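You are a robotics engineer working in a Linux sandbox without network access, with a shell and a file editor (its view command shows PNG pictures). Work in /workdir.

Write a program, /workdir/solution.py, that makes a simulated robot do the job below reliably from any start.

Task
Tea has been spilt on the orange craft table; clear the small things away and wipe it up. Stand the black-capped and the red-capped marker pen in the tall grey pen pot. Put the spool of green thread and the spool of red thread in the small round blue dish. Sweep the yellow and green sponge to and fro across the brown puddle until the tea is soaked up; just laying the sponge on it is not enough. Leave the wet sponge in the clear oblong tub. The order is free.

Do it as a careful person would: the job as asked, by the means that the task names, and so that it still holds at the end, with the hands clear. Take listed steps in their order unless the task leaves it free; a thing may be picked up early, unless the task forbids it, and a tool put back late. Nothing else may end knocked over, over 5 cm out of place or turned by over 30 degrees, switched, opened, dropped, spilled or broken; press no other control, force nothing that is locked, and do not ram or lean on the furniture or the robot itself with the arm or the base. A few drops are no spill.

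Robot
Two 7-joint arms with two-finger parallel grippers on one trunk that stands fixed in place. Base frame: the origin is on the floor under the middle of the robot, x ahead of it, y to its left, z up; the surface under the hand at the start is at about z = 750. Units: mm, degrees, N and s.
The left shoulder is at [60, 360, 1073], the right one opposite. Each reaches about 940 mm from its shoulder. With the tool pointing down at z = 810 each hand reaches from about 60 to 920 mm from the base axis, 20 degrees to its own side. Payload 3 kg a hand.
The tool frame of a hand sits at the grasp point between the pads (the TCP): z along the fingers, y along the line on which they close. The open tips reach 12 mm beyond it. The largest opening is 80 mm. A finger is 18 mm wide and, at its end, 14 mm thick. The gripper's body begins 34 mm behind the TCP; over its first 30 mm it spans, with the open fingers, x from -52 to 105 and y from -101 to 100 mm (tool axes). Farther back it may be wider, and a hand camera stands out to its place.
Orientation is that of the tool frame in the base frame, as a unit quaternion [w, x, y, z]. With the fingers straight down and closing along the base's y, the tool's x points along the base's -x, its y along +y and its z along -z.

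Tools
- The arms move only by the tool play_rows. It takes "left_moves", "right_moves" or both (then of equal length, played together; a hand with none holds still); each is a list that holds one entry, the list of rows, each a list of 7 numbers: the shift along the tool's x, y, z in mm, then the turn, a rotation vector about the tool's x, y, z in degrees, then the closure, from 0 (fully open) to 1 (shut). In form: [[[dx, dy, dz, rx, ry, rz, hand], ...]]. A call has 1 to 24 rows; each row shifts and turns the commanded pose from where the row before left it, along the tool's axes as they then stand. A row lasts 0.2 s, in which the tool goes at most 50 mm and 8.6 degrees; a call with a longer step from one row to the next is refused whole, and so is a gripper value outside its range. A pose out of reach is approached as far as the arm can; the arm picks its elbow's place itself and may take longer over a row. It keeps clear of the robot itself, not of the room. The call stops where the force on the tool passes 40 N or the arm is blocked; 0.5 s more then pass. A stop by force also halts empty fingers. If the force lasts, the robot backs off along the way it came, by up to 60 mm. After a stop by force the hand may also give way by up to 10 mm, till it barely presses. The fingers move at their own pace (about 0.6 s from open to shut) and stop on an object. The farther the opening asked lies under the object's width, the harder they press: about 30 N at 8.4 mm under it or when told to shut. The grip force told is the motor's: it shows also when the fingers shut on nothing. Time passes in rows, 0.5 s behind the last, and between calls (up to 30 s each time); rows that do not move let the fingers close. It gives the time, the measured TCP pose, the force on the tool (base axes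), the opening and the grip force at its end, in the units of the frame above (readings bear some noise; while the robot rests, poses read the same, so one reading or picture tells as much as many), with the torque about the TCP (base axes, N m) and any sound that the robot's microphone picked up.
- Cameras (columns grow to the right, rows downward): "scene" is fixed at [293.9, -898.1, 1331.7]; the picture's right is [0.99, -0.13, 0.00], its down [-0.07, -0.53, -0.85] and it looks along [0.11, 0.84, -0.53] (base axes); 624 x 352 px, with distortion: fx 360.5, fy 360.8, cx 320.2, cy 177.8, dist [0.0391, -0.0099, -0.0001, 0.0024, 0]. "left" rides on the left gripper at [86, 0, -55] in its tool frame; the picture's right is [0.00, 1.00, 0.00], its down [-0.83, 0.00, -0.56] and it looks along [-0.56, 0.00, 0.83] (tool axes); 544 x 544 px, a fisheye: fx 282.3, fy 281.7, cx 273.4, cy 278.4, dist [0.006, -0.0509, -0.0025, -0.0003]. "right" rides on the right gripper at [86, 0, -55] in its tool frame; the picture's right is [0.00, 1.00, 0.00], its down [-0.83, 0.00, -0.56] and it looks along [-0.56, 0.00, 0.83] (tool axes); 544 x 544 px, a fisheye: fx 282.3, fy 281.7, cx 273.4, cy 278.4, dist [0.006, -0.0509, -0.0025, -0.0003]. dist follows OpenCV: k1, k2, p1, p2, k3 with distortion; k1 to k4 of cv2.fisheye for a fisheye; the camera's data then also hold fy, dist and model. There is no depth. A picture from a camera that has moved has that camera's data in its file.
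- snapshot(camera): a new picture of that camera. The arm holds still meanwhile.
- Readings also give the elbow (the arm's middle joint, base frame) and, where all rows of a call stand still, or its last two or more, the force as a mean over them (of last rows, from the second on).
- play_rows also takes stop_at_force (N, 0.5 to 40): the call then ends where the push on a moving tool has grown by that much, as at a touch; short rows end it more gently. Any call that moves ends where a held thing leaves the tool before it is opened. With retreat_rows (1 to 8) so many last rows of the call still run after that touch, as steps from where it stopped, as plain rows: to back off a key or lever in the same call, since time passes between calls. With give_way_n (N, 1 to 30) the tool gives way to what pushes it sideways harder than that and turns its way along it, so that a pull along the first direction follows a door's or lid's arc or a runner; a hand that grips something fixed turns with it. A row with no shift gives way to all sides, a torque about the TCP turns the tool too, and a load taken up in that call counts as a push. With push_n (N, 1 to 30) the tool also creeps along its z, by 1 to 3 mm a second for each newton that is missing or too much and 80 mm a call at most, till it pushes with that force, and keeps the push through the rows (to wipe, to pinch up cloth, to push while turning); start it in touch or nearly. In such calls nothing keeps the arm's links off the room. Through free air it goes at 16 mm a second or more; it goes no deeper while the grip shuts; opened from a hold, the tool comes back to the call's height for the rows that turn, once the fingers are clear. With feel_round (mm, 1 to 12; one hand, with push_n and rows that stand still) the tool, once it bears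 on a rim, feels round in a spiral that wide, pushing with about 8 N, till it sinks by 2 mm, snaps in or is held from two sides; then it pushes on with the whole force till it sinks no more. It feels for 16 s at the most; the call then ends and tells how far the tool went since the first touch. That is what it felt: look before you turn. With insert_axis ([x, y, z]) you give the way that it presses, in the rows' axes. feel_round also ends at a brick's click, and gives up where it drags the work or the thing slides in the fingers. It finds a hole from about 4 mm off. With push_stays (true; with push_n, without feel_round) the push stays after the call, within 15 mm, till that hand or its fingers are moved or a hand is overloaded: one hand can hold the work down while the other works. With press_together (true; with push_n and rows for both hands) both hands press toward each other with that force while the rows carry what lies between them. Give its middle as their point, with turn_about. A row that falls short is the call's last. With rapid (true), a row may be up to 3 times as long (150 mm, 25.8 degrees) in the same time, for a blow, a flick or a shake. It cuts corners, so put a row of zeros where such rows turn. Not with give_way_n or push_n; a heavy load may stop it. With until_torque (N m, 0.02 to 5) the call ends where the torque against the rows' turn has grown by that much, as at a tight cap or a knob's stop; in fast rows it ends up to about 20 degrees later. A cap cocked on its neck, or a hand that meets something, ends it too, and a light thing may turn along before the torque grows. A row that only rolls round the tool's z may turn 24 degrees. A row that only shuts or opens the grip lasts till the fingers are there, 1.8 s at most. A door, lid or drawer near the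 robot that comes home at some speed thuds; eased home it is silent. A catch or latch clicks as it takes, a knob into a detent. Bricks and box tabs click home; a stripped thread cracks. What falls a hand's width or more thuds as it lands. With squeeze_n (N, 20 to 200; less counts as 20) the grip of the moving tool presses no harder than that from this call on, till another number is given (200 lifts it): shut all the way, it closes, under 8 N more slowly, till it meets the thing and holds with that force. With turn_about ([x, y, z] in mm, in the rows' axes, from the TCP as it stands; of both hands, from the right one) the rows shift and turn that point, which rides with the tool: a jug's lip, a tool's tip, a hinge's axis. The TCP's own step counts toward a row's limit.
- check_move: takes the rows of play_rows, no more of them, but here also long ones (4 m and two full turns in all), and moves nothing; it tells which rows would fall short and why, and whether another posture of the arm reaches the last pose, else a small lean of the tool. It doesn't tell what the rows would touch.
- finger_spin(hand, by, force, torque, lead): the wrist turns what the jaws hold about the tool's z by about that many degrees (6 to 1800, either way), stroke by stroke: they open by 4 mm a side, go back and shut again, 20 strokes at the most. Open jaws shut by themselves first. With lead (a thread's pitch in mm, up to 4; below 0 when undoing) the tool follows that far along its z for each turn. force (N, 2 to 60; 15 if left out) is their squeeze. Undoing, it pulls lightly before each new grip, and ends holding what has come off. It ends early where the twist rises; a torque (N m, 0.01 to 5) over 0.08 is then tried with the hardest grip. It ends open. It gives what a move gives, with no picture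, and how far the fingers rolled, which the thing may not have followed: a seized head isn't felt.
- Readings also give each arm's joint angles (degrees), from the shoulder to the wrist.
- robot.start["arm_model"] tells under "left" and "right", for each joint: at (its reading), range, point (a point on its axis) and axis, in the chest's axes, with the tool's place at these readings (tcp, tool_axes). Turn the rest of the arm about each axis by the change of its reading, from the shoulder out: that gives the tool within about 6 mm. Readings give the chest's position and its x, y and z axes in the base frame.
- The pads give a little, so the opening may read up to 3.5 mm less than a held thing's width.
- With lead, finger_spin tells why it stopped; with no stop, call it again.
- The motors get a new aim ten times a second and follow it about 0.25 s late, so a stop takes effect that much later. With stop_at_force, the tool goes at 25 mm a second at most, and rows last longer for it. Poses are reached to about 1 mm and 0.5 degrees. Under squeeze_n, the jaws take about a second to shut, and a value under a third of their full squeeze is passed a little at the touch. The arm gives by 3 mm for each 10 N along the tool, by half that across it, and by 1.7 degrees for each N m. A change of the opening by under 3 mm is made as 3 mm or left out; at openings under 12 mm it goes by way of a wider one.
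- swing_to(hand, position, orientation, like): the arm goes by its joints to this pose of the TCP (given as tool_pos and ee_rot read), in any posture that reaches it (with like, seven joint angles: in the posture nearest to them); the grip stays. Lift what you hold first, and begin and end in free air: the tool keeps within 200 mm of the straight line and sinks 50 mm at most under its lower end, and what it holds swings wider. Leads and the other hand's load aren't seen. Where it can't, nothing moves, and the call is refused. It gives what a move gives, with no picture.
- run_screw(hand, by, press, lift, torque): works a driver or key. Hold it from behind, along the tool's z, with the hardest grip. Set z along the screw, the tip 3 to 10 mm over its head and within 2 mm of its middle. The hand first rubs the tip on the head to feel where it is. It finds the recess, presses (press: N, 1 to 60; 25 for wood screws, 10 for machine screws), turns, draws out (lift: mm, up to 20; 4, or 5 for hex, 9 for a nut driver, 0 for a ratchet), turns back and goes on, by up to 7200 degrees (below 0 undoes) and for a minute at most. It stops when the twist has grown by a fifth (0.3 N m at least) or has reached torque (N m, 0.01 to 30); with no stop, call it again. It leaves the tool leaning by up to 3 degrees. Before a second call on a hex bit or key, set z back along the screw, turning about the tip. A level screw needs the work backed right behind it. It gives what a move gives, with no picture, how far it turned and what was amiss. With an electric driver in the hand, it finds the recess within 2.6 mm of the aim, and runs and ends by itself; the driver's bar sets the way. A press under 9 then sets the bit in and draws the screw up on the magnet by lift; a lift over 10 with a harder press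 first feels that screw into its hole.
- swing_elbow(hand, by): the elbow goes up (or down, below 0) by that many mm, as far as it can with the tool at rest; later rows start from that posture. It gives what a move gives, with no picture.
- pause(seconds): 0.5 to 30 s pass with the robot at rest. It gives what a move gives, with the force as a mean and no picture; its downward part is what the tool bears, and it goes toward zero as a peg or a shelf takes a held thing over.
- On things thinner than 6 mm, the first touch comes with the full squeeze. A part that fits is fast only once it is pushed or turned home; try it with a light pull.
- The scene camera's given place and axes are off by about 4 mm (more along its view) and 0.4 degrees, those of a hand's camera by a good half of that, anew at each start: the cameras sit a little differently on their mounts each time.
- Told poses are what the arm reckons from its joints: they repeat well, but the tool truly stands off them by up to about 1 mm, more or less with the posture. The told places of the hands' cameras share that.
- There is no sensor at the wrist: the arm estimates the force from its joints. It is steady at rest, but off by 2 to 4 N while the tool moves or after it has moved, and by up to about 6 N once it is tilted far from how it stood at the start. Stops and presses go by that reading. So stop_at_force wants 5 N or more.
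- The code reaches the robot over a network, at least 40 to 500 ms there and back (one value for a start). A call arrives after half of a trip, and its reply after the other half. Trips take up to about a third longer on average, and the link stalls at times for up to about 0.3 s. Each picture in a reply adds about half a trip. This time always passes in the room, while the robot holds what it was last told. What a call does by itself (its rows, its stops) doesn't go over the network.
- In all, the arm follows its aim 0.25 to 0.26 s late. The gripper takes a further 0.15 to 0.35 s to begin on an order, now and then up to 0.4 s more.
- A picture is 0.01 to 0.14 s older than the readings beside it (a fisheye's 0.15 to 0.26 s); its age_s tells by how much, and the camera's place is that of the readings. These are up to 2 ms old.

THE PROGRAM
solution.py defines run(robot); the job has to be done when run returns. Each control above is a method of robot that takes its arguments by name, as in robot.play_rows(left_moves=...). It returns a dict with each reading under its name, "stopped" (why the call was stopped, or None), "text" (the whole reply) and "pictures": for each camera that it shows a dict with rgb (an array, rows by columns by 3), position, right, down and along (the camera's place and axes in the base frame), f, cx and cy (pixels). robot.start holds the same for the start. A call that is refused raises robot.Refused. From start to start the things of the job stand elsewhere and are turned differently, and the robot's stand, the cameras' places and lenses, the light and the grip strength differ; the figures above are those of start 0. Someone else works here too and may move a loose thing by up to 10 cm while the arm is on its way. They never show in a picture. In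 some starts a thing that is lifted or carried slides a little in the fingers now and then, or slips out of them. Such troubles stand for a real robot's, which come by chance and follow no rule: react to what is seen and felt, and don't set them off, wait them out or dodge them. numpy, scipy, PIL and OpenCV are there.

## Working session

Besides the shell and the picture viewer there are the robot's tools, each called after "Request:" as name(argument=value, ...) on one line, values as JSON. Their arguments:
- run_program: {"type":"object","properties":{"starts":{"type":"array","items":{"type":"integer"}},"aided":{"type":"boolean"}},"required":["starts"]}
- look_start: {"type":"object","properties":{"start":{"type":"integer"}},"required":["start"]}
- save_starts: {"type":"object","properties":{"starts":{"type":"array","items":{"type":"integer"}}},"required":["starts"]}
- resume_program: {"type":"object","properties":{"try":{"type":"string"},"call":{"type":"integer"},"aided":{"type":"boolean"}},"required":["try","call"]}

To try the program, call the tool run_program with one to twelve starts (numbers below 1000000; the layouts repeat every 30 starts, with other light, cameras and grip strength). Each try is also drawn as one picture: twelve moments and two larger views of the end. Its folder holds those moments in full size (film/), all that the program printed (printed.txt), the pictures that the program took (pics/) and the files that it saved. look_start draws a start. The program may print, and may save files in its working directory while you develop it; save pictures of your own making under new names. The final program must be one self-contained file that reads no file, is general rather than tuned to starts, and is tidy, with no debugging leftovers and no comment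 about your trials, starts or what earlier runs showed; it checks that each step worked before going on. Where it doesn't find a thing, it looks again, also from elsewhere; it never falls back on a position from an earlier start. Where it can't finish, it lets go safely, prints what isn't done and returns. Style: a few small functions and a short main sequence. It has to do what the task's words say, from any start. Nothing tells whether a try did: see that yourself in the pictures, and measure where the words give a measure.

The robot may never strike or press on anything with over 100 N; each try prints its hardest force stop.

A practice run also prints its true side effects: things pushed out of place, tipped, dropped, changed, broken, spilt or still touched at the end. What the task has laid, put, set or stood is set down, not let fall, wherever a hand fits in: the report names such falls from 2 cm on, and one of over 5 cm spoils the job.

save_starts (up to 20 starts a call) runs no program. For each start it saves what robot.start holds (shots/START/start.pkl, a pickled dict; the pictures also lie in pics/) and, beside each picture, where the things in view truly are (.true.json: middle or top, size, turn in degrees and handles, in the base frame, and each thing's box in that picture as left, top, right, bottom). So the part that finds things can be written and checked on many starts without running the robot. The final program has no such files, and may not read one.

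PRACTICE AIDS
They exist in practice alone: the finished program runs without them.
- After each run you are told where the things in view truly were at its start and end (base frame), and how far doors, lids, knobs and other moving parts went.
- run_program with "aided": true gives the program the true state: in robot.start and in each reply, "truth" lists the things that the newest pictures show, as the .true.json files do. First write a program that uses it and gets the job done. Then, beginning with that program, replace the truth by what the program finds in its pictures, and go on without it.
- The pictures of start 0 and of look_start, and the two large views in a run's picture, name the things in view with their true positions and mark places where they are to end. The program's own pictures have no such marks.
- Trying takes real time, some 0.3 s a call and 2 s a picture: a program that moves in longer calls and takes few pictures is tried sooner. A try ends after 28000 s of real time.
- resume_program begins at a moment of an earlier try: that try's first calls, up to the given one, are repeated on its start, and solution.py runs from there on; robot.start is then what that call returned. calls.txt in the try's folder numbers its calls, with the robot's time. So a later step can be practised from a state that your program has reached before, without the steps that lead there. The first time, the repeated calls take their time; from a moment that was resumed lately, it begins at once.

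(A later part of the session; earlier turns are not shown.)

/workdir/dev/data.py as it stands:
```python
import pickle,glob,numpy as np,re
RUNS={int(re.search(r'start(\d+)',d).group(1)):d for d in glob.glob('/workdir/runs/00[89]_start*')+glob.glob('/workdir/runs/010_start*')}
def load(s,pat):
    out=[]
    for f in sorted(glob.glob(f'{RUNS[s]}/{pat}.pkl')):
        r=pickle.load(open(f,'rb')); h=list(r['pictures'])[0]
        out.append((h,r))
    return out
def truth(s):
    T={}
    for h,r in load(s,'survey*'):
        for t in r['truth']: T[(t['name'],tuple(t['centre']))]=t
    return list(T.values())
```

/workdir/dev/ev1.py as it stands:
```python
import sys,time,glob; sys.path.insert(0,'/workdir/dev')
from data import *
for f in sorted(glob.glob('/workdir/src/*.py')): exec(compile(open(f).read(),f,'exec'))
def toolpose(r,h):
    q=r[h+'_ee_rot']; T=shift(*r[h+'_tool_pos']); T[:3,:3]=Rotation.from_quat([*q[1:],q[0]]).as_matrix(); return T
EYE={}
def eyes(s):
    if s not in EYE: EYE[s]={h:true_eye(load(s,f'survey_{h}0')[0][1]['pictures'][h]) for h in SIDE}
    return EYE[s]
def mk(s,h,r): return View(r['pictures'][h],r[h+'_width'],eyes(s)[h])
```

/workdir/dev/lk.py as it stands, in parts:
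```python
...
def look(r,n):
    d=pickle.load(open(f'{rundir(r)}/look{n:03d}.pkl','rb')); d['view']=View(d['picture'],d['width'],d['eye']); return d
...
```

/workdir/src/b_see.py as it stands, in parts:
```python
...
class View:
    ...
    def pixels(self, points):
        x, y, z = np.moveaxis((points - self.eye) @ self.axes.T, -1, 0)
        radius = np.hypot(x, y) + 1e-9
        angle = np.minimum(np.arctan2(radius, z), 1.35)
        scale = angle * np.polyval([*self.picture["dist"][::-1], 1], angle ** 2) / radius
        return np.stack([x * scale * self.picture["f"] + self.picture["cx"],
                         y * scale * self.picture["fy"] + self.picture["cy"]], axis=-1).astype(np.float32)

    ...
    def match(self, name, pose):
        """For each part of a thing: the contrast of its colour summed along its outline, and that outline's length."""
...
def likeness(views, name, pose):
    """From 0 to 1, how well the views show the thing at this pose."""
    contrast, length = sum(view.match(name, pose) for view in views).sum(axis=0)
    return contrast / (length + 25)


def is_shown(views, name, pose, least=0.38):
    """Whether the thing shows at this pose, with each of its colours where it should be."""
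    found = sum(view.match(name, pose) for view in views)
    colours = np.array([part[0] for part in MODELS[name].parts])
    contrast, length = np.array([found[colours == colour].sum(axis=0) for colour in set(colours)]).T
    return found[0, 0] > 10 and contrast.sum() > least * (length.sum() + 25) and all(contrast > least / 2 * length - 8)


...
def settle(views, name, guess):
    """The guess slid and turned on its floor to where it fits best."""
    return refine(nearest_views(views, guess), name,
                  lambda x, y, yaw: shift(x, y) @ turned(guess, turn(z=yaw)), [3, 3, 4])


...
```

```bash
cd /workdir; cat src/d_rig.py
```

```text
# ---------------------------------------------------------------- the robot

# The opening to ask for, and the widths between which the fingers stop when they have the thing.
GRIPS = {"pen": (0, 10, 25), "spool": (0, 12, 33), "sponge": (47, 40, 60)}
SURVEY = [(560, 170, 1100), (700, 330, 1080), (480, 480, 1100)]
SECOND_SURVEY = [(380, 140, 1030), (660, 90, 1030), (640, 600, 1030), (400, 560, 1030)]
WHOLE_TABLE = (130, -900), (1050, 900)


def kind(name):
    return name.split()[-1]


def hand_for(pose):
    return "left" if pose[1, 3] > 0 else "right"


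def is_near(a, b, distance, angle):
    return np.linalg.norm(a[:3, 3] - b[:3, 3]) < distance and angle_between(a, b) < angle


class Rig:
    """The two arms, and what each holds: the thing's name and its pose in the tool's frame."""

    def __init__(self, robot):
        self.robot = robot
        self.state = dict(robot.start)
        self.eyes = {hand: true_eye(robot.start["pictures"][hand]) for hand in SIDE}
        self.offset = dict.fromkeys(SIDE, np.zeros(3))
        self.opening = dict.fromkeys(SIDE, 80)
        self.load = dict.fromkeys(SIDE)

    def pose(self, hand):
        w, x, y, z = self.state[hand + "_ee_rot"]
        pose = shift(*self.state[hand + "_tool_pos"] + self.offset[hand])
        pose[:3, :3] = Rotation.from_quat([x, y, z, w]).as_matrix()
        return pose

    def rows(self, hand, poses):
        return [[float(value) for value in row(before, after, self.opening[hand])]
                for before, after in zip(poses, poses[1:])]

    def can_follow(self, hand, poses):
        rows = self.rows(hand, [self.pose(hand), *poses])
        return "fall short" not in self.robot.check_move(**{hand + "_moves": [rows]})["text"]

    def play(self, hand, rows, **options):
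        self.state.update(self.robot.play_rows(**{hand + "_moves": [rows]}, **options))
        if self.load[hand] and not self.grips(hand, self.load[hand][0]):
            name, self.load[hand] = self.load[hand][0], None
            raise Setback(f"the {name} slipped out")

    def move(self, hand, poses, step=45, **options):
        """Go through the poses; tells whether the hand got to the last one."""
        path = split([self.pose(hand), *poses], step)
        rows = self.rows(hand, path + path[-1:])
        for first in range(0, len(rows), 24):
            self.play(hand, rows[first:first + 24], **options)
            if self.state["stopped"]:
                break
        return is_near(self.pose(hand), path[-1], 5, 4)

    def lift(self, hand, by):
        self.move(hand, [shift(z=by) @ self.pose(hand)], step=20)

    def raise_elbow(self, hand):
        """The elbow creeps sideways over many moves, while the plans count on it being up."""
        if abs(self.state[hand + "_joint angles"][4]) > wrist_at(hand, self.pose(hand)).twist + 20:
            self.state.update(self.robot.swing_elbow(hand=hand, by=200))

    def set_fingers(self, hand, opening):
        self.opening[hand] = opening
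        self.play(hand, self.rows(hand, [shift()] * 4))

    def grips(self, hand, name):
        least, most = GRIPS[kind(name)][1:]
        return least < self.state[hand + "_width"] < most and self.state[hand + "_finger_force"] > 1

    def look(self, hand):
        """A new view; it also shows where a held pen or spool has slid to in the fingers."""
        picture = self.robot.snapshot(camera=hand)["pictures"][hand]
        view = View(picture, self.state[hand + "_width"], self.eyes[hand])
        self.offset[hand] = view.tool[:3, 3] - self.state[hand + "_tool_pos"]
        if self.load[hand]:
            name, grip = self.load[hand]
            seen = None if name == "sponge" else held_pose(view, name, grip)
            self.load[hand] = name, grip if seen is None else seen
            view.hide(box_of(name, view.tool @ self.load[hand][1]), 3)
        return view


class Workplace:
    """What is known of the table, and how to get about over it."""

    def __init__(self, rig):
        self.rig = rig
        self.things = {}
        self.spots, self.clutter = np.zeros((0, 2)), np.zeros((0, 3))
        self.puddle = np.zeros((0, 2))
        self.misses = []

    def obstacles(self, but=None):
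        return np.vstack([self.clutter, *(skin(name, pose) for name, pose in self.things.items() if name != but)])

    def is_home(self, name):
        return name in self.things and HOME[name] in self.things and gap(self.things[name], self.things[HOME[name]]) < 42

    def route(self, hand, goal, obstacles):
        """The lowest way to the goal that keeps clear of everything."""
        start, load = self.rig.pose(hand), self.rig.load[hand]
        if is_near(start, goal, 15, 6):
            return [goal]
        for height in np.arange(min(start[2, 3], goal[2, 3], 1080), 1100, 20):
            path = sweep(hand, raised(start, height), raised(goal, height), self.rig.state[hand + "_joint angles"][6])
            if all(clearances(moving_boxes(hand, pose, 80, load), pose, obstacles).min() > 22 for pose in path):
                break
        return path + [goal]

    def travel(self, hand, goal):
        for _ in range(2):
            if not is_near(self.rig.pose(hand), goal, 8, 4):
                self.rig.move(hand, self.route(hand, goal, self.obstacles()))
                self.rig.raise_elbow(hand)

    def go_to_post(self, hand, post):
        x, y, z = post
        self.travel(hand, shift(x, y * SIDE[hand], z) @ facing(0, -10))

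    def park(self, hand):
        self.go_to_post(hand, SURVEY[-1])

    def find(self, views, name, low, high):
        """Note where the thing shows in a region, on the table or in its container; tells whether it does."""
        poses = resting_poses(views, name, low, high)
        home = self.things.get(HOME.get(name))
        if home is not None and np.all((low < home[:2, 3]) & (home[:2, 3] < high)):
            poses += ([leaning_pose(views, name, home)] if "pen" in name else
                      resting_poses(views, name, home[:2, 3] - 27, home[:2, 3] + 27, FLOOR[HOME[name]]))
        if name in self.things:
            poses.append(settle(views, name, self.things[name]))
        pose = best_shown(views, name, poses)
        if pose is not None:
            self.things[name] = pose
        return pose is not None

    def find_near(self, views, name, pose):
        return self.find(views, name, pose[:2, 3] - 140, pose[:2, 3] + 140)

    def hide_things(self, views):
        for view, (name, pose) in product(views, self.things.items()):
            view.hide(box_of(name, pose), 7)

    def survey(self, posts=SURVEY):
        """Find everything anew."""
        views = []
        for hand in SIDE:
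            for post in posts:
                self.go_to_post(hand, post)
                views.append(self.rig.look(hand))
            self.park(hand)
        held = [load[0] for load in self.rig.load.values() if load]
        self.things = {}
        complete = all([self.find(views, name, *WHOLE_TABLE) for name in MODELS if name not in held])
        self.hide_things(views)
        if complete or not len(self.spots):
            self.spots, self.clutter = map_table(views)
        if not len(self.puddle):
            self.puddle = find_puddle(views[::len(posts)])

    def glance(self, hand, target):
        """Look again at a thing and at its neighbours; tells whether it still shows."""
        views, centre = [self.rig.look(hand)], self.things[target]
        found = self.find_near(views, target, centre)
        for name, pose in list(self.things.items()):
            if HOME.get(name) == target and gap(pose, centre) < 42:
                self.things[name] = shift(*(self.things[target] - centre)[:2, 3]) @ pose
                if gap(centre, self.things[target]) > 6:
                    self.find_near(views, name, pose)
            elif name != target and gap(pose, centre) < 280 and views[0].sees(pose) and not is_shown(views, name, pose, 0.2):
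                self.find_near(views, name, pose)
        return found

    def best_option(self, hand, options, hover, obstacles):
        """The best option that the arm can get to, and the way to the hovering pose over it."""
        now = self.rig.pose(hand)

        def with_effort(option):
            turning = angle_between(now, hover(option.pose))
            missed = sum(is_near(miss, option.pose, 8, 8) for miss in self.misses)
            return option._replace(cost=option.cost + 0.08 * turning + 8 * (turning > 6) + 30 * missed)

        for _, option in zip(range(25), ranked(hand, map(with_effort, options), self.rig.load[hand], obstacles)):
            route = self.route(hand, hover(option.pose), self.obstacles())
            if self.rig.can_follow(hand, route + descent(route[-1], option)):
                return option, route
        raise OutOfReach(f"the {hand} hand has no way there")

    def approach(self, hand, target, options, hover):
        """Hover over the best of the options for the target, until a look from there bears it out."""
        for looks in range(6):
            obstacles = self.obstacles(but=None if self.rig.load[hand] else target)
            option, route = self.best_option(hand, options(self.things[target]), hover, obstacles)
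            if looks and is_near(self.rig.pose(hand), route[-1], 15, 6):
                return option
            if not self.rig.move(hand, route):
                self.misses.append(option.pose)
                raise Setback(f"the way to the {target} was barred")
            if not self.glance(hand, target):
                raise Setback(f"the {target} is not where it was")
        raise Setback(f"the {target} does not stay put")

    def inspect(self, hand, name):
        """Look for a thing in and round its container, from here and then from other sides."""
        home, views = self.things[HOME[name]], []
        for yaw in (None, 0, 55, -55):
            if yaw is not None:
                yaw += heading(home[:3, 3] - shoulder(hand))
                self.travel(hand, shift(*home[:2, 3], home[2, 3] + 160) @ turn(z=yaw) @ shift(x=-35) @ facing(0, -10))
            views.append(self.rig.look(hand))
            self.find_near(views, HOME[name], home)
            if self.find_near(views, name, home):
                return

    def tea_left(self, hand):
        """Look at the spill from close by."""
        centre = self.puddle.mean(axis=0)
        self.travel(hand, shift(min(centre[0] + 40, 700), centre[1], 1000) @ facing(0))
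        view = self.rig.look(hand)
        self.park(hand)
        self.hide_things([view])
        return find_stains(view, centre)


def descent(hover, option):
    """From hovering, straight down to the option."""
    return [raised(option.pose, hover[2, 3]), option.pose]
```

```bash
cd /workdir; cat src/e_job.py; cat dev/trace.py; cat dev/build.sh dev/log.sh
```

```text
# ---------------------------------------------------------------- the job

def hovering(rise, pitch=0):
    return lambda pose: shift(z=rise) @ pose @ turn(y=-pitch)


GRASPS = {"pen": pen_grasps, "spool": spool_grasps, "sponge": lambda sponge: sponge_grasps(sponge, 0, 32, 9)}
PLACES = {"pot": (pot_places, hovering(150)), "dish": (dish_places, hovering(75)), "tub": (tub_places, hovering(110, 35))}


def pick(place, hand, name, grasps):
    rig = place.rig
    place.park(OTHER[hand])
    rig.opening[hand] = 80
    option = place.approach(hand, name, grasps, hovering(100))
    rig.opening[hand] = option.opening
    arrived = rig.move(hand, descent(rig.pose(hand), option), stop_at_force=10)
    if arrived:
        rig.set_fingers(hand, GRIPS[kind(name)][0])
    if not (arrived and rig.grips(hand, name)):
        place.misses.append(option.pose)
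        rig.set_fingers(hand, option.opening)
        raise Setback(f"the fingers missed the {name}")
    rig.load[hand] = name, np.linalg.inv(option.pose) @ place.things.pop(name)
    rig.lift(hand, 30)


def fetch(place, hand, name, grasps):
    """Pick a thing up with this hand, or else with the other; gives the hand that has it."""
    try:
        pick(place, hand, name, grasps)
    except OutOfReach:
        hand = OTHER[hand]
        pick(place, hand, name, grasps)
    return hand


def let_down(place, hand, option):
    """Lower the held thing until it rests, let go and rise again."""
    rig, hover = place.rig, place.rig.pose(hand)
    name, over = rig.load[hand][0], raised(option.pose, hover[2, 3])
    if not is_near(hover, over, 15, 8):
        rig.move(hand, [over])
    if rig.move(hand, [over, shift(z=7) @ option.pose], stop_at_force=10):
        rig.move(hand, [option.pose], step=1.5, stop_at_force=6)
    if rig.pose(hand)[2, 3] > option.pose[2, 3] + 12:
        place.misses.append(option.pose)
        raise Setback(f"something is in the way of the {name}")
    rig.look(hand)
    rig.load[hand] = None
    rig.set_fingers(hand, option.opening)
    rig.move(hand, [over, hover], step=25)


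def set_aside(place, hand):
    """Put the held thing on a free spot of the table."""
    rig = place.rig
    rig.look(hand)
    name, grip = rig.load[hand]
    here = rig.pose(hand)
    options = [option._replace(cost=option.cost + 0.1 * gap(here, option.pose))
               for option in table_places(rig.load[hand], place.spots, place.puddle)]
    option, route = place.best_option(hand, options, hovering(45), place.obstacles())
    if not rig.move(hand, route):
        raise Setback(f"the way for the {name} was barred")
    let_down(place, hand, option)
    place.things[name] = option.pose @ grip


def empty_hands(place):
    for hand in SIDE:
        if place.rig.load[hand]:
            place.park(OTHER[hand])
            set_aside(place, hand)


def search(place, name):
    """Look for a thing from more and more places until it and its container are known."""
    for posts in (SURVEY, SECOND_SURVEY):
        if not (name in place.things and HOME[name] in place.things):
            place.survey(posts)
    if name not in place.things and HOME[name] in place.things:
        place.inspect(hand_for(place.things[HOME[name]]), name)
    return name in place.things and HOME[name] in place.things


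def put_away(place, name):
    """One go at getting a thing into its container, or else to where the next go can."""
    home = HOME[name]
    hand, (places, hover) = hand_for(place.things[home]), PLACES[home]
    toppled = kind(name) == "spool" and not is_upright(place.things[name])
    if fetch(place, hand, name, GRASPS[kind(name)]) == hand and not toppled:
        let_down(place, hand, place.approach(hand, home, lambda pose: places(place.rig.load[hand], pose), hover))
        place.inspect(hand, name)


def recover(place, setback):
    """Rise clear and look at the table again."""
    print("trying again:", setback)
    for hand in SIDE:
        if place.rig.pose(hand)[2, 3] < TABLE + 200:
            place.rig.lift(hand, 70)
        if not place.rig.load[hand]:
            place.rig.opening[hand] = 80
        place.park(hand)
    place.survey()


def persist(place, step, goes):
    """Repeat a step until it tells that it is through, recovering from each setback."""
    setback = None
    for _ in range(goes):
        try:
            if setback:
                recover(place, setback)
            setback = None
            if step():
                return
        except Setback as trouble:
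            setback = trouble


def stow(place, name):
    def step():
        empty_hands(place)
        if not search(place, name) or place.is_home(name):
            return True
        put_away(place, name)

    persist(place, step, 8)


def sweep_tea(place, hand, tea):
    """Sweep the held sponge to and fro, lane by lane, over the tea that this hand can get at."""
    rig, obstacles = place.rig, place.obstacles()
    strokes = list(strokes_over(hand, rig.load[hand], tea, obstacles))
    wet, yaw = np.ones(len(tea), bool), None

    def worth(stroke):
        gain = np.sum((stroke.swept & wet) * (1 - stroke.off_middle / 250))
        return gain * (1 if stroke.yaw == yaw else 0.7) * (1 - angle_between(rig.pose(hand), stroke.start) / 1000)

    while strokes:
        stroke = strokes.pop(int(np.argmax([worth(stroke) for stroke in strokes])))
        if worth(stroke) < 0.012 * len(tea):
            break
        start, end = sorted([stroke.start, stroke.end], key=lambda pose: gap(pose, rig.pose(hand)))
        route = place.route(hand, shift(z=12) @ start, obstacles)
        if not rig.can_follow(hand, route + [start, end]):
            continue
        if not (rig.move(hand, route) and rig.move(hand, [shift(z=6) @ start, start, start, end, start], step=15)):
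            raise Setback("the sponge was held up")
        wet, yaw = wet & ~stroke.swept, stroke.yaw
    place.park(hand)


def wipe_up(place):
    """Wipe until no tea shows; tells whether that came about."""
    rig, tea = place.rig, place.puddle

    def step():
        nonlocal tea
        reach = {hand: np.percentile(np.linalg.norm(tea - shoulder(hand)[:2], axis=1), 95) for hand in SIDE}
        hand = min(SIDE, key=lambda hand: max(reach[hand], 780) - 30 * bool(rig.load[hand]) + SIDE[hand])
        if not rig.load[hand]:
            empty_hands(place)
            if not search(place, "sponge"):
                return True
            hand = fetch(place, hand, "sponge", lambda sponge: sponge_grasps(sponge, -25 if reach[hand] > 790 else 0))
        sweep_tea(place, hand, tea)
        tea = place.tea_left(OTHER[hand])
        return not len(tea)

    if len(tea):
        persist(place, step, 8)
    return len(place.puddle) and not len(tea)


def run(robot):
    place = Workplace(Rig(robot))
    place.survey()
    for name in ("black pen", "red pen", "green spool", "red spool"):
        stow(place, name)
    dry = wipe_up(place)
    stow(place, "sponge")
    for hand in SIDE:
        place.park(hand)
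    left = [f"the {name} is not seen in the {HOME[name]}" for name in HOME if not place.is_home(name)]
    print("not done: " + "; ".join(left + ["tea is left"] * (not dry)) if left or not dry else "done")


# ================= development trace (not part of the program)
import pickle as _pk, time as _tm, functools as _ft
_TN={'pot':'pen pot','dish':'dish for yarn ends','tub':'plastic tub','sponge':'sponge','black pen':'marker pen','red pen':'marker pen','green spool':'thread spool','red spool':'thread spool'}
_S={'n':0,'pic':0,'truth':{}, 'depth':0,'cap':620}
class _Cap(BaseException): pass
def _p(*a): print('  '*_S['depth']+' '.join(str(x) for x in a),flush=True)
def _ps(pose):
    if pose is None: return 'None'
    s=lean_and_yaw(pose) if pose[2,2]<0.3 else None
    return '(%.0f,%.0f,%.0f)'%tuple(pose[:3,3])+(' lean(%.0f,%.0f) yaw%.0f'%tuple(s[3:]) if s is not None else '')
def _ts(pose): return '(%.1f,%.1f,%.1f) z[%.2f,%.2f,%.2f]'%(*pose[:3,3],*pose[:3,2])
class _Robot:
    def __init__(s,robot):
        s.r=robot; s.Refused=robot.Refused; s.start=robot.start
        if not all(h in s.start.get('pictures',{}) for h in SIDE):
            s.start=dict(robot.start); s.start.update(s.pause(seconds=0.5))
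            s.start['pictures']={h:s.snapshot(camera=h)['pictures'][h] for h in SIDE}
    def __getattr__(s,name):
        def call(**kw):
            r=getattr(s.r,name)(**kw); _S['n']+=1
            if r.get('clock',0)>_S['cap']: raise _Cap()
            if name=='swing_elbow': _p('elbow',kw,r[kw['hand']+'_joint angles'],r['clock'])
            if name=='snapshot':
                _S['pic']+=1
                _S['last']=dict(picture=r['pictures'][kw['camera']],hand=kw['camera'],truth=r.get('truth'))
                for t in r.get('truth') or []: _S['truth'].setdefault(t['name'],[]).append((_S['pic'],t))
            if name=='check_move' and 'fall short' in r['text']: _p('check:',r['text'][:230].replace('\n',' '))
            if r.get('stopped'): _p('STOPPED',r['stopped'])
            if name=='play_rows':
                m=[l for l in r['text'].split('\n') if 'sound' in l.lower() or 'heard' in l.lower()]
                if m: _p('SOUND',m)
            return r
        return call
def _wrap(owner,name,after=None,before=None):
    f=owner[name] if isinstance(owner,dict) else getattr(owner,name)
    @_ft.wraps(f)
    def g(*a,**k):
        if before: _p(before(*a,**k)); _S['depth']+=1
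        try: r=f(*a,**k)
        except Setback as e:
            _p('!!',name,repr(e)); raise
        finally:
            if before: _S['depth']-=1
        if after:
            t=after(r,*a,**k)
            if t: _p(t)
        return r
    if isinstance(owner,dict): owner[name]=g
    else: setattr(owner,name,g)
def _mv(r,rig,hand,poses,*a,**k):
    st=rig.state; P=rig.pose(hand); w=wrist_at(hand,P); q=st[hand+'_joint angles']
    return '#%d t%.0f %s move%s n%d -> %s err%.1f %s F%s w%.1f/%.1f q5-7 %s model b%.0f r%.0f sp%.0f'%(_S['n'],st['clock'],hand[0],k or '',len(poses),_ps(P),np.linalg.norm(P[:3,3]-poses[-1][:3,3]),'ok' if r else 'SHORT of '+_ps(poses[-1]),np.round(st[hand+'_ft_force']).astype(int),st[hand+'_width'],st[hand+'_finger_force'],np.round(q[4:]).astype(int),w.bend,w.roll,w.spare)
_wrap(Rig,'move',_mv)
_wrap(Rig,'set_fingers',lambda r,rig,hand,o:'#%d fingers %s -> w%.1f f%.1f'%(_S['n'],o,rig.state[hand+'_width'],rig.state[hand+'_finger_force']))
def _lk(r,rig,hand,*a,**k):
    d=_S['last']; d.update(width=rig.state[hand+'_width'],eye=rig.eyes[hand],load=rig.load[hand],things=dict(_S['place'].things),call=_S['n'])
    _pk.dump(d,open('look%03d.pkl'%_S['pic'],'wb'))
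    x=''
    if rig.load[hand] and HOME[rig.load[hand][0]] in _S['place'].things:
        h=HOME[rig.load[hand][0]]; x='%s L%.2f'%(h,likeness([r],h,_S['place'].things[h]))
    return '#%d look %d %s %s'%(_S['n'],_S['pic'],hand,x)
_wrap(Rig,'look',_lk)
def _hp(r,view,name,grip):
    if r is None: return 'held %s NOT SEEN L%.2f'%(name,likeness([view],name,view.tool@grip))
    return 'held %s: %s tilt%.1f -> %s tilt%.1f L%.2f'%(name,grip[:3,3].round(1),upright_tilt(grip),r[:3,3].round(1),upright_tilt(r),likeness([view],name,view.tool@r))
_wrap(globals(),'held_pose',_hp)
def _fd(r,place,views,name,*a,**k):
    if not r: return 'find %s: NONE'%name
    P=place.things[name]; e=''
    c=[t for n,t in _S['truth'].get(_TN[name],[]) if n>_S['pic']-len(views)]
    if c:
        t=min(c,key=lambda t:np.linalg.norm(np.array(t['centre'])[:2]-P[:2,3])); e='err %s'%(P[:3,3]-t['centre']).round(1)
    return 'find %s: %s L%.2f %s'%(name,_ts(P),likeness(nearest_views(views,P),name,P),e)
_wrap(Workplace,'find',_fd)
_wrap(Workplace,'best_option',lambda r,*a,**k:'option c%.0f %s op%d'%(r[0].cost,_ps(r[0].pose),r[0].opening))
for _n in ('find_puddle','find_stains'): _wrap(globals(),_n,lambda r,*a,**k:'tea %d spots %s'%(len(r[0]),(r[0].min(0),r[0].max(0)) if len(r[0]) else ''))
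for _n in ('survey','inspect','glance'): _wrap(Workplace,_n,before=lambda self,*a,_n=_n,**k:'%s %s'%(_n,[x for x in a if isinstance(x,str)]))
for _n in ('pick','let_down','set_aside','put_away','recover','sweep_tea','wipe_up'): _wrap(globals(),_n,before=lambda *a,_n=_n,**k:'%s %s  (call %d, cpu %.0f)'%(_n.upper(),[x for x in a if isinstance(x,str)],_S['n'],_tm.process_time()))
_init=Workplace.__init__
def _init2(self,*a,**k): _init(self,*a,**k); _S['place']=self
Workplace.__init__=_init2
_run=run
def run(robot):
    try: _run(_Robot(robot))
    except _Cap: _p('CAPPED')
    _p('calls',_S['n'],'pictures',_S['pic'],'cpu %.0f'%_tm.process_time())
#!/bin/bash
cd /workdir
cat src/a_base.py src/b_see.py src/c_plan.py src/d_rig.py src/e_job.py > solution.py
if [ "$1" != clean ]; then cat dev/trace.py >> solution.py; [ -n "$1" ] && cat "$1" >> solution.py; fi
python3 -c "import ast;ast.parse(open('/workdir/solution.py').read())" && wc -l solution.py
#!/bin/bash
# short log: drops routine moves
grep -vE "^ *#[0-9]+ t[0-9]+ . move.* ok " /workdir/runs/*$1*/printed.txt | grep -vE "^ *(glance|inspect)|^ *#[0-9]+ look [0-9]+ (left|right) $" | sed -E 's/STOPPED stopped in row [0-9]+ \((left|right) hand\): /STOP /; s/; the commanded pose.*//' | cut -c1-${2:-150}
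```

```bash
cd /workdir; dev/log.sh 012_start42 170 | head -230
```

```text
survey []
  find pot: (610.0,464.0,799.0) z[0.00,0.00,1.00] L0.82 err [-3.  1.  0.]
  find dish: (716.0,-557.7,773.0) z[0.00,0.00,1.00] L0.89 err [-2.   0.3  0. ]
  find tub: (803.2,-366.4,780.5) z[0.00,0.00,1.00] L0.82 err [-1.8 -0.4  0.5]
  find black pen: (756.1,254.2,759.0) z[-0.51,0.86,0.00] L0.84 err [-4.9 -0.8  0. ]
  find red pen: (678.8,124.0,759.0) z[-0.02,1.00,0.00] L0.88 err [-5.2  1.   0. ]
  find green spool: (834.3,-80.9,771.5) z[0.00,0.00,1.00] L0.74 err [-3.7  0.1  0.5]
  find red spool: (632.2,-29.9,771.5) z[0.00,0.00,1.00] L0.83 err [-2.8  0.1  0.5]
  find sponge: (783.8,-204.8,766.0) z[0.00,0.00,1.00] L0.73 err [-4.2  0.2  0. ]
  tea 2 spots (np.float64(42.0), np.float64(612.0))
PUT_AWAY ['black pen']  (call 12, cpu 21)
  PICK ['left', 'black pen']  (call 12, cpu 21)
    option c20 (732,295,767) lean(-34,-20) yaw121 op46
      find black pen: (759.4,254.0,759.0) z[-0.51,0.86,0.00] L0.85 err [-1.6 -1.   0. ]
    option c2 (735,294,767) lean(-34,-21) yaw121 op46
    #18 fingers 0 -> w19.1 f38.8
  option c20 (605,461,868) lean(-18,31) yaw-150 op32
    held black pen: [31.1  0.  36. ] tilt50.0 -> [29.7  0.  36.4] tilt46.6 L0.69
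    #23 look 8 left pot L0.49
    find pot: (612.2,462.5,799.0) z[0.00,0.00,1.00] L0.69 err [-0.8 -0.5  0. ]
  option c4 (606,459,868) lean(-16,28) yaw-150 op32
  LET_DOWN ['left']  (call 24, cpu 23)
    held black pen: [29.7  0.  36.4] tilt46.6 -> [29.8 -0.  36.5] tilt46.8 L0.43
    #27 look 9 left pot L0.31
    #28 fingers 32 -> w32.2 f0.0
    find pot: (611.1,463.2,799.0) z[0.00,0.00,1.00] L0.61 err [-1.9  0.2  0. ]
    find black pen: (604.1,455.4,819.7) z[-0.33,-0.23,0.91] L0.58 err [1.1 0.4 1.7]
PUT_AWAY ['red pen']  (call 30, cpu 26)
  PICK ['left', 'red pen']  (call 30, cpu 26)
    option c19 (678,171,767) lean(-40,-1) yaw91 op46
      find red pen: (681.4,123.1,759.0) z[-0.02,1.00,0.00] L0.84 err [-2.6  0.1  0. ]
    option c0 (680,170,767) lean(-40,-1) yaw91 op46
    #37 fingers 0 -> w19.1 f38.9
  option c62 (610,488,867) lean(-22,39) yaw-150 op32
    held red pen: [31.1  0.  36. ] tilt50.0 -> [31.2  0.  38. ] tilt47.4 L0.47
    #42 look 12 left pot L0.49
    find pot: (610.6,462.5,799.0) z[0.00,0.00,1.00] L0.50 err [-2.4 -0.5  0. ]
  option c40 (609,487,868) lean(-21,37) yaw-150 op32
  LET_DOWN ['left']  (call 43, cpu 29)
    held red pen: [31.2  0.  38. ] tilt47.4 -> [31.2  0.  38. ] tilt47.4 L0.33
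    #46 look 13 left pot L0.29
    #47 fingers 32 -> w32.2 f0.0
    find pot: (611.5,462.6,799.0) z[0.00,0.00,1.00] L0.47 err [-1.5 -0.4  0. ]
    find red pen: (598.9,470.9,816.7) z[-0.41,-0.28,0.87] L0.71 err [-2.1 -1.1 -0.3]
PUT_AWAY ['green spool']  (call 49, cpu 30)
  PICK ['right', 'green spool']  (call 49, cpu 30)
    option c31 (833,-81,795) lean(4,-14) yaw-165 op58
      find green spool: NONE
    !! pick Setback('the green spool is not where it was')
  !! put_away Setback('the green spool is not where it was')
RECOVER []  (call 55, cpu 31)
trying again: the green spool is not where it was
  survey []
    find pot: (609.9,463.7,799.0) z[0.00,0.00,1.00] L0.74 err [-3.1  0.7  0. ]
    find dish: (716.2,-557.9,773.0) z[0.00,0.00,1.00] L0.89 err [-1.8  0.1  0. ]
    find tub: (803.2,-366.4,780.5) z[0.00,0.00,1.00] L0.82 err [-1.8 -0.4  0.5]
    find black pen: (603.2,459.3,816.8) z[-0.32,-0.37,0.87] L0.47 err [-1.8  6.3 -2.2]
    find red pen: (597.6,472.0,817.1) z[-0.40,-0.27,0.88] L0.55 err [-3.4  0.   0.1]
    find green spool: (834.7,-81.2,771.5) z[0.00,0.00,1.00] L0.74 err [-3.3 -0.2  0.5]
    find red spool: (632.3,-30.0,771.5) z[0.00,0.00,1.00] L0.83 err [-2.7  0.   0.5]
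    find sponge: (784.1,-205.1,766.0) z[0.00,0.00,1.00] L0.73 err [-3.9 -0.1  0. ]
PUT_AWAY ['green spool']  (call 70, cpu 47)
  PICK ['right', 'green spool']  (call 70, cpu 47)
    option c31 (834,-81,795) lean(4,-14) yaw-165 op58
      find green spool: NONE
    !! pick Setback('the green spool is not where it was')
  !! put_away Setback('the green spool is not where it was')
RECOVER []  (call 74, cpu 47)
trying again: the green spool is not where it was
  survey []
    find pot: (610.1,464.0,799.0) z[0.00,0.00,1.00] L0.75 err [-2.9  1.   0. ]
    find dish: (716.3,-557.8,773.0) z[0.00,0.00,1.00] L0.90 err [-1.7  0.2  0. ]
    find tub: (803.2,-366.4,780.5) z[0.00,0.00,1.00] L0.82 err [-1.8 -0.4  0.5]
    find black pen: (603.5,459.6,816.6) z[-0.32,-0.38,0.87] L0.48 err [-1.5  6.6 -2.4]
    find red pen: (597.9,472.5,817.0) z[-0.40,-0.28,0.87] L0.55 err [-3.1  0.5 -0. ]
    find green spool: (834.7,-81.2,771.5) z[0.00,0.00,1.00] L0.73 err [-3.3 -0.2  0.5]
    find red spool: (632.3,-30.2,771.5) z[0.00,0.00,1.00] L0.82 err [-2.7 -0.2  0.5]
    find sponge: (783.9,-205.1,766.0) z[0.00,0.00,1.00] L0.73 err [-4.1 -0.1  0. ]
PUT_AWAY ['green spool']  (call 89, cpu 62)
  PICK ['right', 'green spool']  (call 89, cpu 62)
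    option c31 (834,-81,795) lean(4,-14) yaw-165 op58
      find green spool: NONE
    !! pick Setback('the green spool is not where it was')
  !! put_away Setback('the green spool is not where it was')
RECOVER []  (call 93, cpu 62)
trying again: the green spool is not where it was
  survey []
    find pot: (610.0,463.8,799.0) z[0.00,0.00,1.00] L0.74 err [-3.   0.8  0. ]
    find dish: (716.5,-557.7,773.0) z[0.00,0.00,1.00] L0.90 err [-1.5  0.3  0. ]
    find tub: (803.3,-366.4,780.5) z[0.00,0.00,1.00] L0.82 err [-1.7 -0.4  0.5]
    find black pen: (603.2,459.9,816.5) z[-0.32,-0.38,0.87] L0.47 err [-1.8  6.9 -2.5]
    find red pen: (597.6,472.1,817.1) z[-0.40,-0.28,0.88] L0.55 err [-3.4  0.1  0.1]
    find green spool: (834.8,-81.2,771.5) z[0.00,0.00,1.00] L0.75 err [-3.2 -0.2  0.5]
    find red spool: (632.2,-30.2,771.5) z[0.00,0.00,1.00] L0.83 err [-2.8 -0.2  0.5]
    find sponge: (783.8,-204.8,766.0) z[0.00,0.00,1.00] L0.72 err [-4.2  0.2  0. ]
PUT_AWAY ['green spool']  (call 108, cpu 78)
  PICK ['right', 'green spool']  (call 108, cpu 78)
    option c31 (834,-81,795) lean(4,-14) yaw-165 op58
      find green spool: NONE
    !! pick Setback('the green spool is not where it was')
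  !! put_away Setback('the green spool is not where it was')
RECOVER []  (call 112, cpu 79)
trying again: the green spool is not where it was
  survey []
    find pot: (610.2,463.9,799.0) z[0.00,0.00,1.00] L0.75 err [-2.8  0.9  0. ]
    find dish: (716.1,-557.9,773.0) z[0.00,0.00,1.00] L0.89 err [-1.9  0.1  0. ]
    find tub: (803.3,-366.5,780.5) z[0.00,0.00,1.00] L0.82 err [-1.7 -0.5  0.5]
    find black pen: (603.4,459.4,816.8) z[-0.32,-0.37,0.87] L0.47 err [-1.6  6.4 -2.2]
    find red pen: (597.5,472.1,817.2) z[-0.40,-0.27,0.88] L0.55 err [-3.5  0.1  0.2]
    find green spool: (834.6,-81.5,771.5) z[0.00,0.00,1.00] L0.74 err [-3.4 -0.5  0.5]
    find red spool: (632.4,-30.4,771.5) z[0.00,0.00,1.00] L0.82 err [-2.6 -0.4  0.5]
    find sponge: (783.8,-205.2,766.0) z[0.00,0.00,1.00] L0.72 err [-4.2 -0.2  0. ]
PUT_AWAY ['green spool']  (call 127, cpu 96)
  PICK ['right', 'green spool']  (call 127, cpu 96)
    option c31 (834,-82,795) lean(4,-14) yaw-165 op58
      find green spool: NONE
    !! pick Setback('the green spool is not where it was')
  !! put_away Setback('the green spool is not where it was')
RECOVER []  (call 131, cpu 96)
trying again: the green spool is not where it was
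  survey []
    find pot: (610.1,463.8,799.0) z[0.00,0.00,1.00] L0.74 err [-2.9  0.8  0. ]
    find dish: (716.3,-557.8,773.0) z[0.00,0.00,1.00] L0.89 err [-1.7  0.2  0. ]
    find tub: (803.2,-366.6,780.5) z[0.00,0.00,1.00] L0.82 err [-1.8 -0.6  0.5]
    find black pen: (603.5,459.6,816.7) z[-0.32,-0.37,0.87] L0.47 err [-1.5  6.6 -2.3]
    find red pen: (597.8,472.5,816.9) z[-0.40,-0.28,0.87] L0.54 err [-3.2  0.5 -0.1]
    find green spool: (834.6,-81.3,771.5) z[0.00,0.00,1.00] L0.73 err [-3.4 -0.3  0.5]
    find red spool: (632.2,-30.2,771.5) z[0.00,0.00,1.00] L0.82 err [-2.8 -0.2  0.5]
    find sponge: (783.8,-205.2,766.0) z[0.00,0.00,1.00] L0.73 err [-4.2 -0.2  0. ]
PUT_AWAY ['green spool']  (call 146, cpu 112)
  PICK ['right', 'green spool']  (call 146, cpu 112)
    option c31 (834,-82,795) lean(4,-14) yaw-165 op58
      find green spool: NONE
    !! pick Setback('the green spool is not where it was')
  !! put_away Setback('the green spool is not where it was')
RECOVER []  (call 150, cpu 113)
trying again: the green spool is not where it was
  survey []
    elbow {'hand': 'left', 'by': 200} [-22.4, 26.6, 32.1, 82.9, -12.4, 84.8, 10.3] 451.0
    find pot: (609.7,464.0,799.0) z[0.00,0.00,1.00] L0.74 err [-3.3  1.   0. ]
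    find dish: (716.2,-557.7,773.0) z[0.00,0.00,1.00] L0.89 err [-1.8  0.3  0. ]
    find tub: (803.2,-366.3,780.5) z[0.00,0.00,1.00] L0.82 err [-1.8 -0.3  0.5]
    find black pen: (603.1,459.7,816.7) z[-0.32,-0.38,0.87] L0.48 err [-1.9  6.7 -2.3]
    find red pen: (597.6,472.1,817.1) z[-0.40,-0.27,0.88] L0.54 err [-3.4  0.1  0.1]
    find green spool: (834.6,-81.1,771.5) z[0.00,0.00,1.00] L0.73 err [-3.4 -0.1  0.5]
    find red spool: (632.3,-30.2,771.5) z[0.00,0.00,1.00] L0.83 err [-2.7 -0.2  0.5]
    find sponge: (784.0,-205.0,766.0) z[0.00,0.00,1.00] L0.73 err [-4.  0.  0.]
PUT_AWAY ['green spool']  (call 166, cpu 131)
  PICK ['right', 'green spool']  (call 166, cpu 131)
    option c31 (834,-81,795) lean(4,-14) yaw-165 op58
      find green spool: NONE
    !! pick Setback('the green spool is not where it was')
  !! put_away Setback('the green spool is not where it was')
RECOVER []  (call 170, cpu 132)
trying again: the green spool is not where it was
  survey []
    find pot: (610.0,464.1,799.0) z[0.00,0.00,1.00] L0.74 err [-3.   1.1  0. ]
    find dish: (716.4,-557.7,773.0) z[0.00,0.00,1.00] L0.90 err [-1.6  0.3  0. ]
    find tub: (803.3,-366.2,780.5) z[0.00,0.00,1.00] L0.82 err [-1.7 -0.2  0.5]
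    find black pen: (603.2,459.9,816.7) z[-0.32,-0.37,0.87] L0.48 err [-1.8  6.9 -2.3]
    find red pen: (597.7,472.3,817.1) z[-0.40,-0.27,0.88] L0.55 err [-3.3  0.3  0.1]
    find green spool: (834.5,-81.1,771.5) z[0.00,0.00,1.00] L0.73 err [-3.5 -0.1  0.5]
    find red spool: (632.2,-30.0,771.5) z[0.00,0.00,1.00] L0.82 err [-2.8 -0.   0.5]
    find sponge: (783.9,-205.0,766.0) z[0.00,0.00,1.00] L0.72 err [-4.1  0.   0. ]
PUT_AWAY ['green spool']  (call 185, cpu 154)
  PICK ['right', 'green spool']  (call 185, cpu 154)
    option c31 (834,-81,795) lean(4,-14) yaw-165 op58
      find green spool: NONE
    !! pick Setback('the green spool is not where it was')
  !! put_away Setback('the green spool is not where it was')
PUT_AWAY ['red spool']  (call 189, cpu 155)
  PICK ['right', 'red spool']  (call 189, cpu 155)
    option c10 (632,-30,795) lean(-0,0) yaw-165 op58
      find red spool: (634.8,-29.8,771.5) z[0.00,0.00,1.00] L0.77 err [-0.2  0.2  0.5]
    option c0 (635,-30,795) lean(-0,0) yaw-165 op58
    #195 fingers 0 -> w26.4 f39.0
  option c65 (732,-566,810) lean(0,0) yaw150 op40
    held red spool: [ 0.  -0.  23.5] tilt0.0 -> [-1.5 -0.  24.9] tilt-0.7 L0.64
    #200 look 66 right dish L0.70
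    find dish: (716.7,-557.3,773.0) z[0.00,0.00,1.00] L0.73 err [-1.3  0.7  0. ]
  option c46 (703,-549,810) lean(-0,-1) yaw150 op40
    held red spool: [-1.5 -0.  24.9] tilt-0.7 -> [-4.6 -0.  26.5] tilt-2.6 L0.65
    #203 look 67 right dish L0.80
    find dish: (716.6,-557.4,773.0) z[0.00,0.00,1.00] L0.80 err [-1.4  0.6  0. ]
  option c37 (704,-550,810) lean(-1,-2) yaw150 op40
  LET_DOWN ['right']  (call 204, cpu 159)
    held red spool: [-4.6 -0.  26.5] tilt-2.6 -> [-4.1 -0.  26.4] tilt-2.0 L0.62
    #207 look 68 right dish L0.47
    #208 fingers 40 -> w40.3 f0.1
    find dish: (716.8,-557.4,773.0) z[0.00,0.00,1.00] L0.83 err [-1.2  0.6  0. ]
    find red spool: (706.3,-551.3,779.2) z[0.00,0.00,1.00] L0.63 err [-0.7 -0.3  0.2]
WIPE_UP []  (call 210, cpu 161)
  PICK ['left', 'sponge']  (call 210, cpu 161)
    !! best_option OutOfReach('the left hand has no way there')
    !! pick OutOfReach('the left hand has no way there')
  PICK ['right', 'sponge']  (call 212, cpu 161)
    option c149 (784,-205,774) lean(-6,-4) yaw34 op80
      find sponge: (786.4,-205.8,766.0) z[0.00,0.00,1.00] L0.76 err [-1.6 -0.8  0. ]
    option c139 (786,-205,774) lean(-6,-4) yaw33 op80
    #218 fingers 47 -> w48.4 f4.9
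  SWEEP_TEA ['right']  (call 219, cpu 162)
CAPPED
calls 221 pictures 70 cpu 170
```

```bash
cd /workdir; export OMP_NUM_THREADS=1 OPENBLAS_NUM_THREADS=1; cat dev/lk.py; grep -n "look" runs/012_start42/printed.txt | sed -n 14,18p; python3 dev/lk.py 012_start42 15,22 2
```

```text
import sys; sys.path.insert(0,'/workdir/dev')
from ev1 import *
from PIL import Image, ImageDraw
def rundir(r): return glob.glob(f'/workdir/runs/*{r}*')[0] if not r.startswith('/') else r
def look(r,n):
    d=pickle.load(open(f'{rundir(r)}/look{n:03d}.pkl','rb')); d['view']=View(d['picture'],d['width'],d['eye']); return d
def outline(im,view,name,pose,col,k=1,off=(0,0)):
    for c,*rings in MODELS[name].parts:
        px=view.pixels(apply(pose,np.vstack(rings)))
        h=cv2.convexHull((((px+0.5-off)*k-0.5)*16).astype(np.int32))
        cv2.polylines(im,[h],True,col,1,cv2.LINE_AA,4)
if __name__=='__main__':
    r=sys.argv[1]; ns=list(map(int,sys.argv[2].split(','))); ims=[]
    cols=int(sys.argv[3]) if len(sys.argv)>3 else 3
    for n in ns:
        d=look(r,n); im=np.ascontiguousarray(d['picture']['rgb'].copy())
        if d['load'] and len(sys.argv)>4: outline(im,d['view'],d['load'][0],d['view'].tool@d['load'][1],(0,255,255))
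        cv2.putText(im,str(n),(5,20),0,0.7,(255,255,0),2); ims.append(im)
    while len(ims)%cols: ims.append(0*ims[0])
    Image.fromarray(np.vstack([np.hstack(ims[i:i+cols]) for i in range(0,len(ims),cols)])).save('/workdir/view/m.png')
78:    #49 look 14 left 
87:      #55 look 15 right 
97:    #60 look 16 left 
99:    #62 look 17 left 
101:    #64 look 18 left 
```

View /workdir/view/m.png

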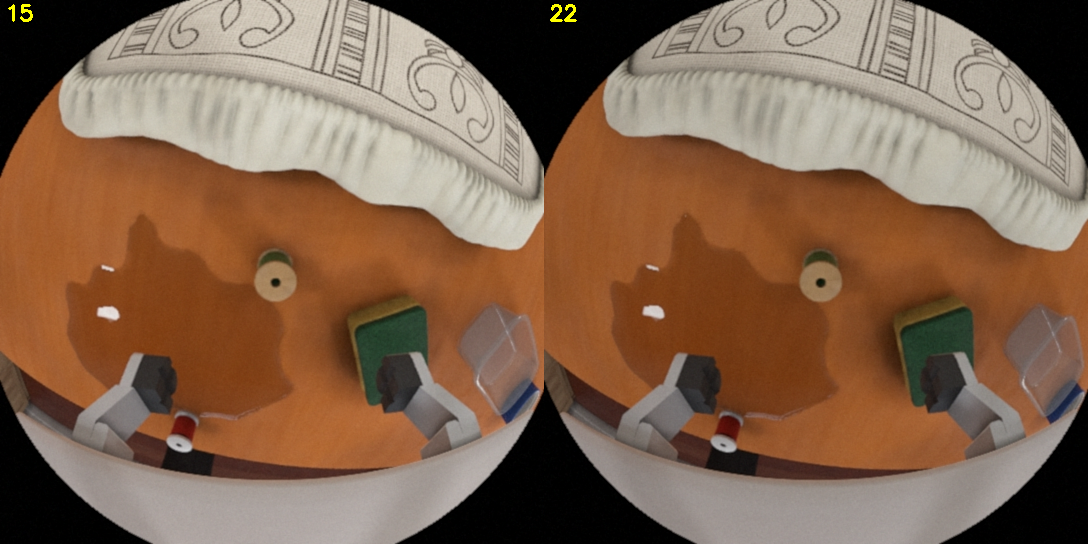

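```bash
cd /workdir; export OMP_NUM_THREADS=1 OPENBLAS_NUM_THREADS=1; cat dev/ev1.py | head -30; cat > /tmp/t.py <<'E'
import sys; sys.path.insert(0,'/workdir/dev')
from lk import *
d=look('012_start42',15); v=d['view']
P=settle([v],'green spool',d['things']['green spool'])
print(P[:3,3], v.match('green spool',P), likeness([v],'green spool',P), is_shown([v],'green spool',P))
px=v.pixels(P[None,:3,3])[0].astype(int); 
im=d['picture']['rgb'][px[1]-40:px[1]+40,px[0]-40:px[0]+40]
g=v.colours['green'][px[1]-40:px[1]+40,px[0]-40:px[0]+40]
print(v.colours['shade'][px[1]-25:px[1]-5:2,px[0]].round(2))
Image.fromarray(cv2.resize(np.hstack([im,(np.dstack([g]*3)*255).astype(np.uint8)]),None,fx=6,fy=6,interpolation=cv2.INTER_NEAREST)).save('/workdir/view/m.png')
E
python3 /tmp/t.py
```

```text
import sys,time,glob; sys.path.insert(0,'/workdir/dev')
from data import *
for f in sorted(glob.glob('/workdir/src/*.py')): exec(compile(open(f).read(),f,'exec'))
def toolpose(r,h):
    q=r[h+'_ee_rot']; T=shift(*r[h+'_tool_pos']); T[:3,:3]=Rotation.from_quat([*q[1:],q[0]]).as_matrix(); return T
EYE={}
def eyes(s):
    if s not in EYE: EYE[s]={h:true_eye(load(s,f'survey_{h}0')[0][1]['pictures'][h]) for h in SIDE}
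    return EYE[s]
def mk(s,h,r): return View(r['pictures'][h],r[h+'_width'],eyes(s)[h])
[837.88814509 -80.87965309 771.5       ] [[ 2.80048663 29.01158884]
 [93.70393812 96.55699257]
 [ 0.          0.        ]] 0.6409333464606083 False
[[-0.3  -0.21 -0.06]
 [-0.24  0.02  0.32]
 [-0.51 -0.17  0.06]
 [-0.94 -0.44 -0.47]
 [-1.   -0.41 -0.42]
 [-0.99 -0.39 -0.42]
 [-0.77 -0.34 -0.33]
 [-0.2   0.07  0.3 ]
 [ 0.08  0.38  0.7 ]
 [ 0.1   0.41  0.73]]
```

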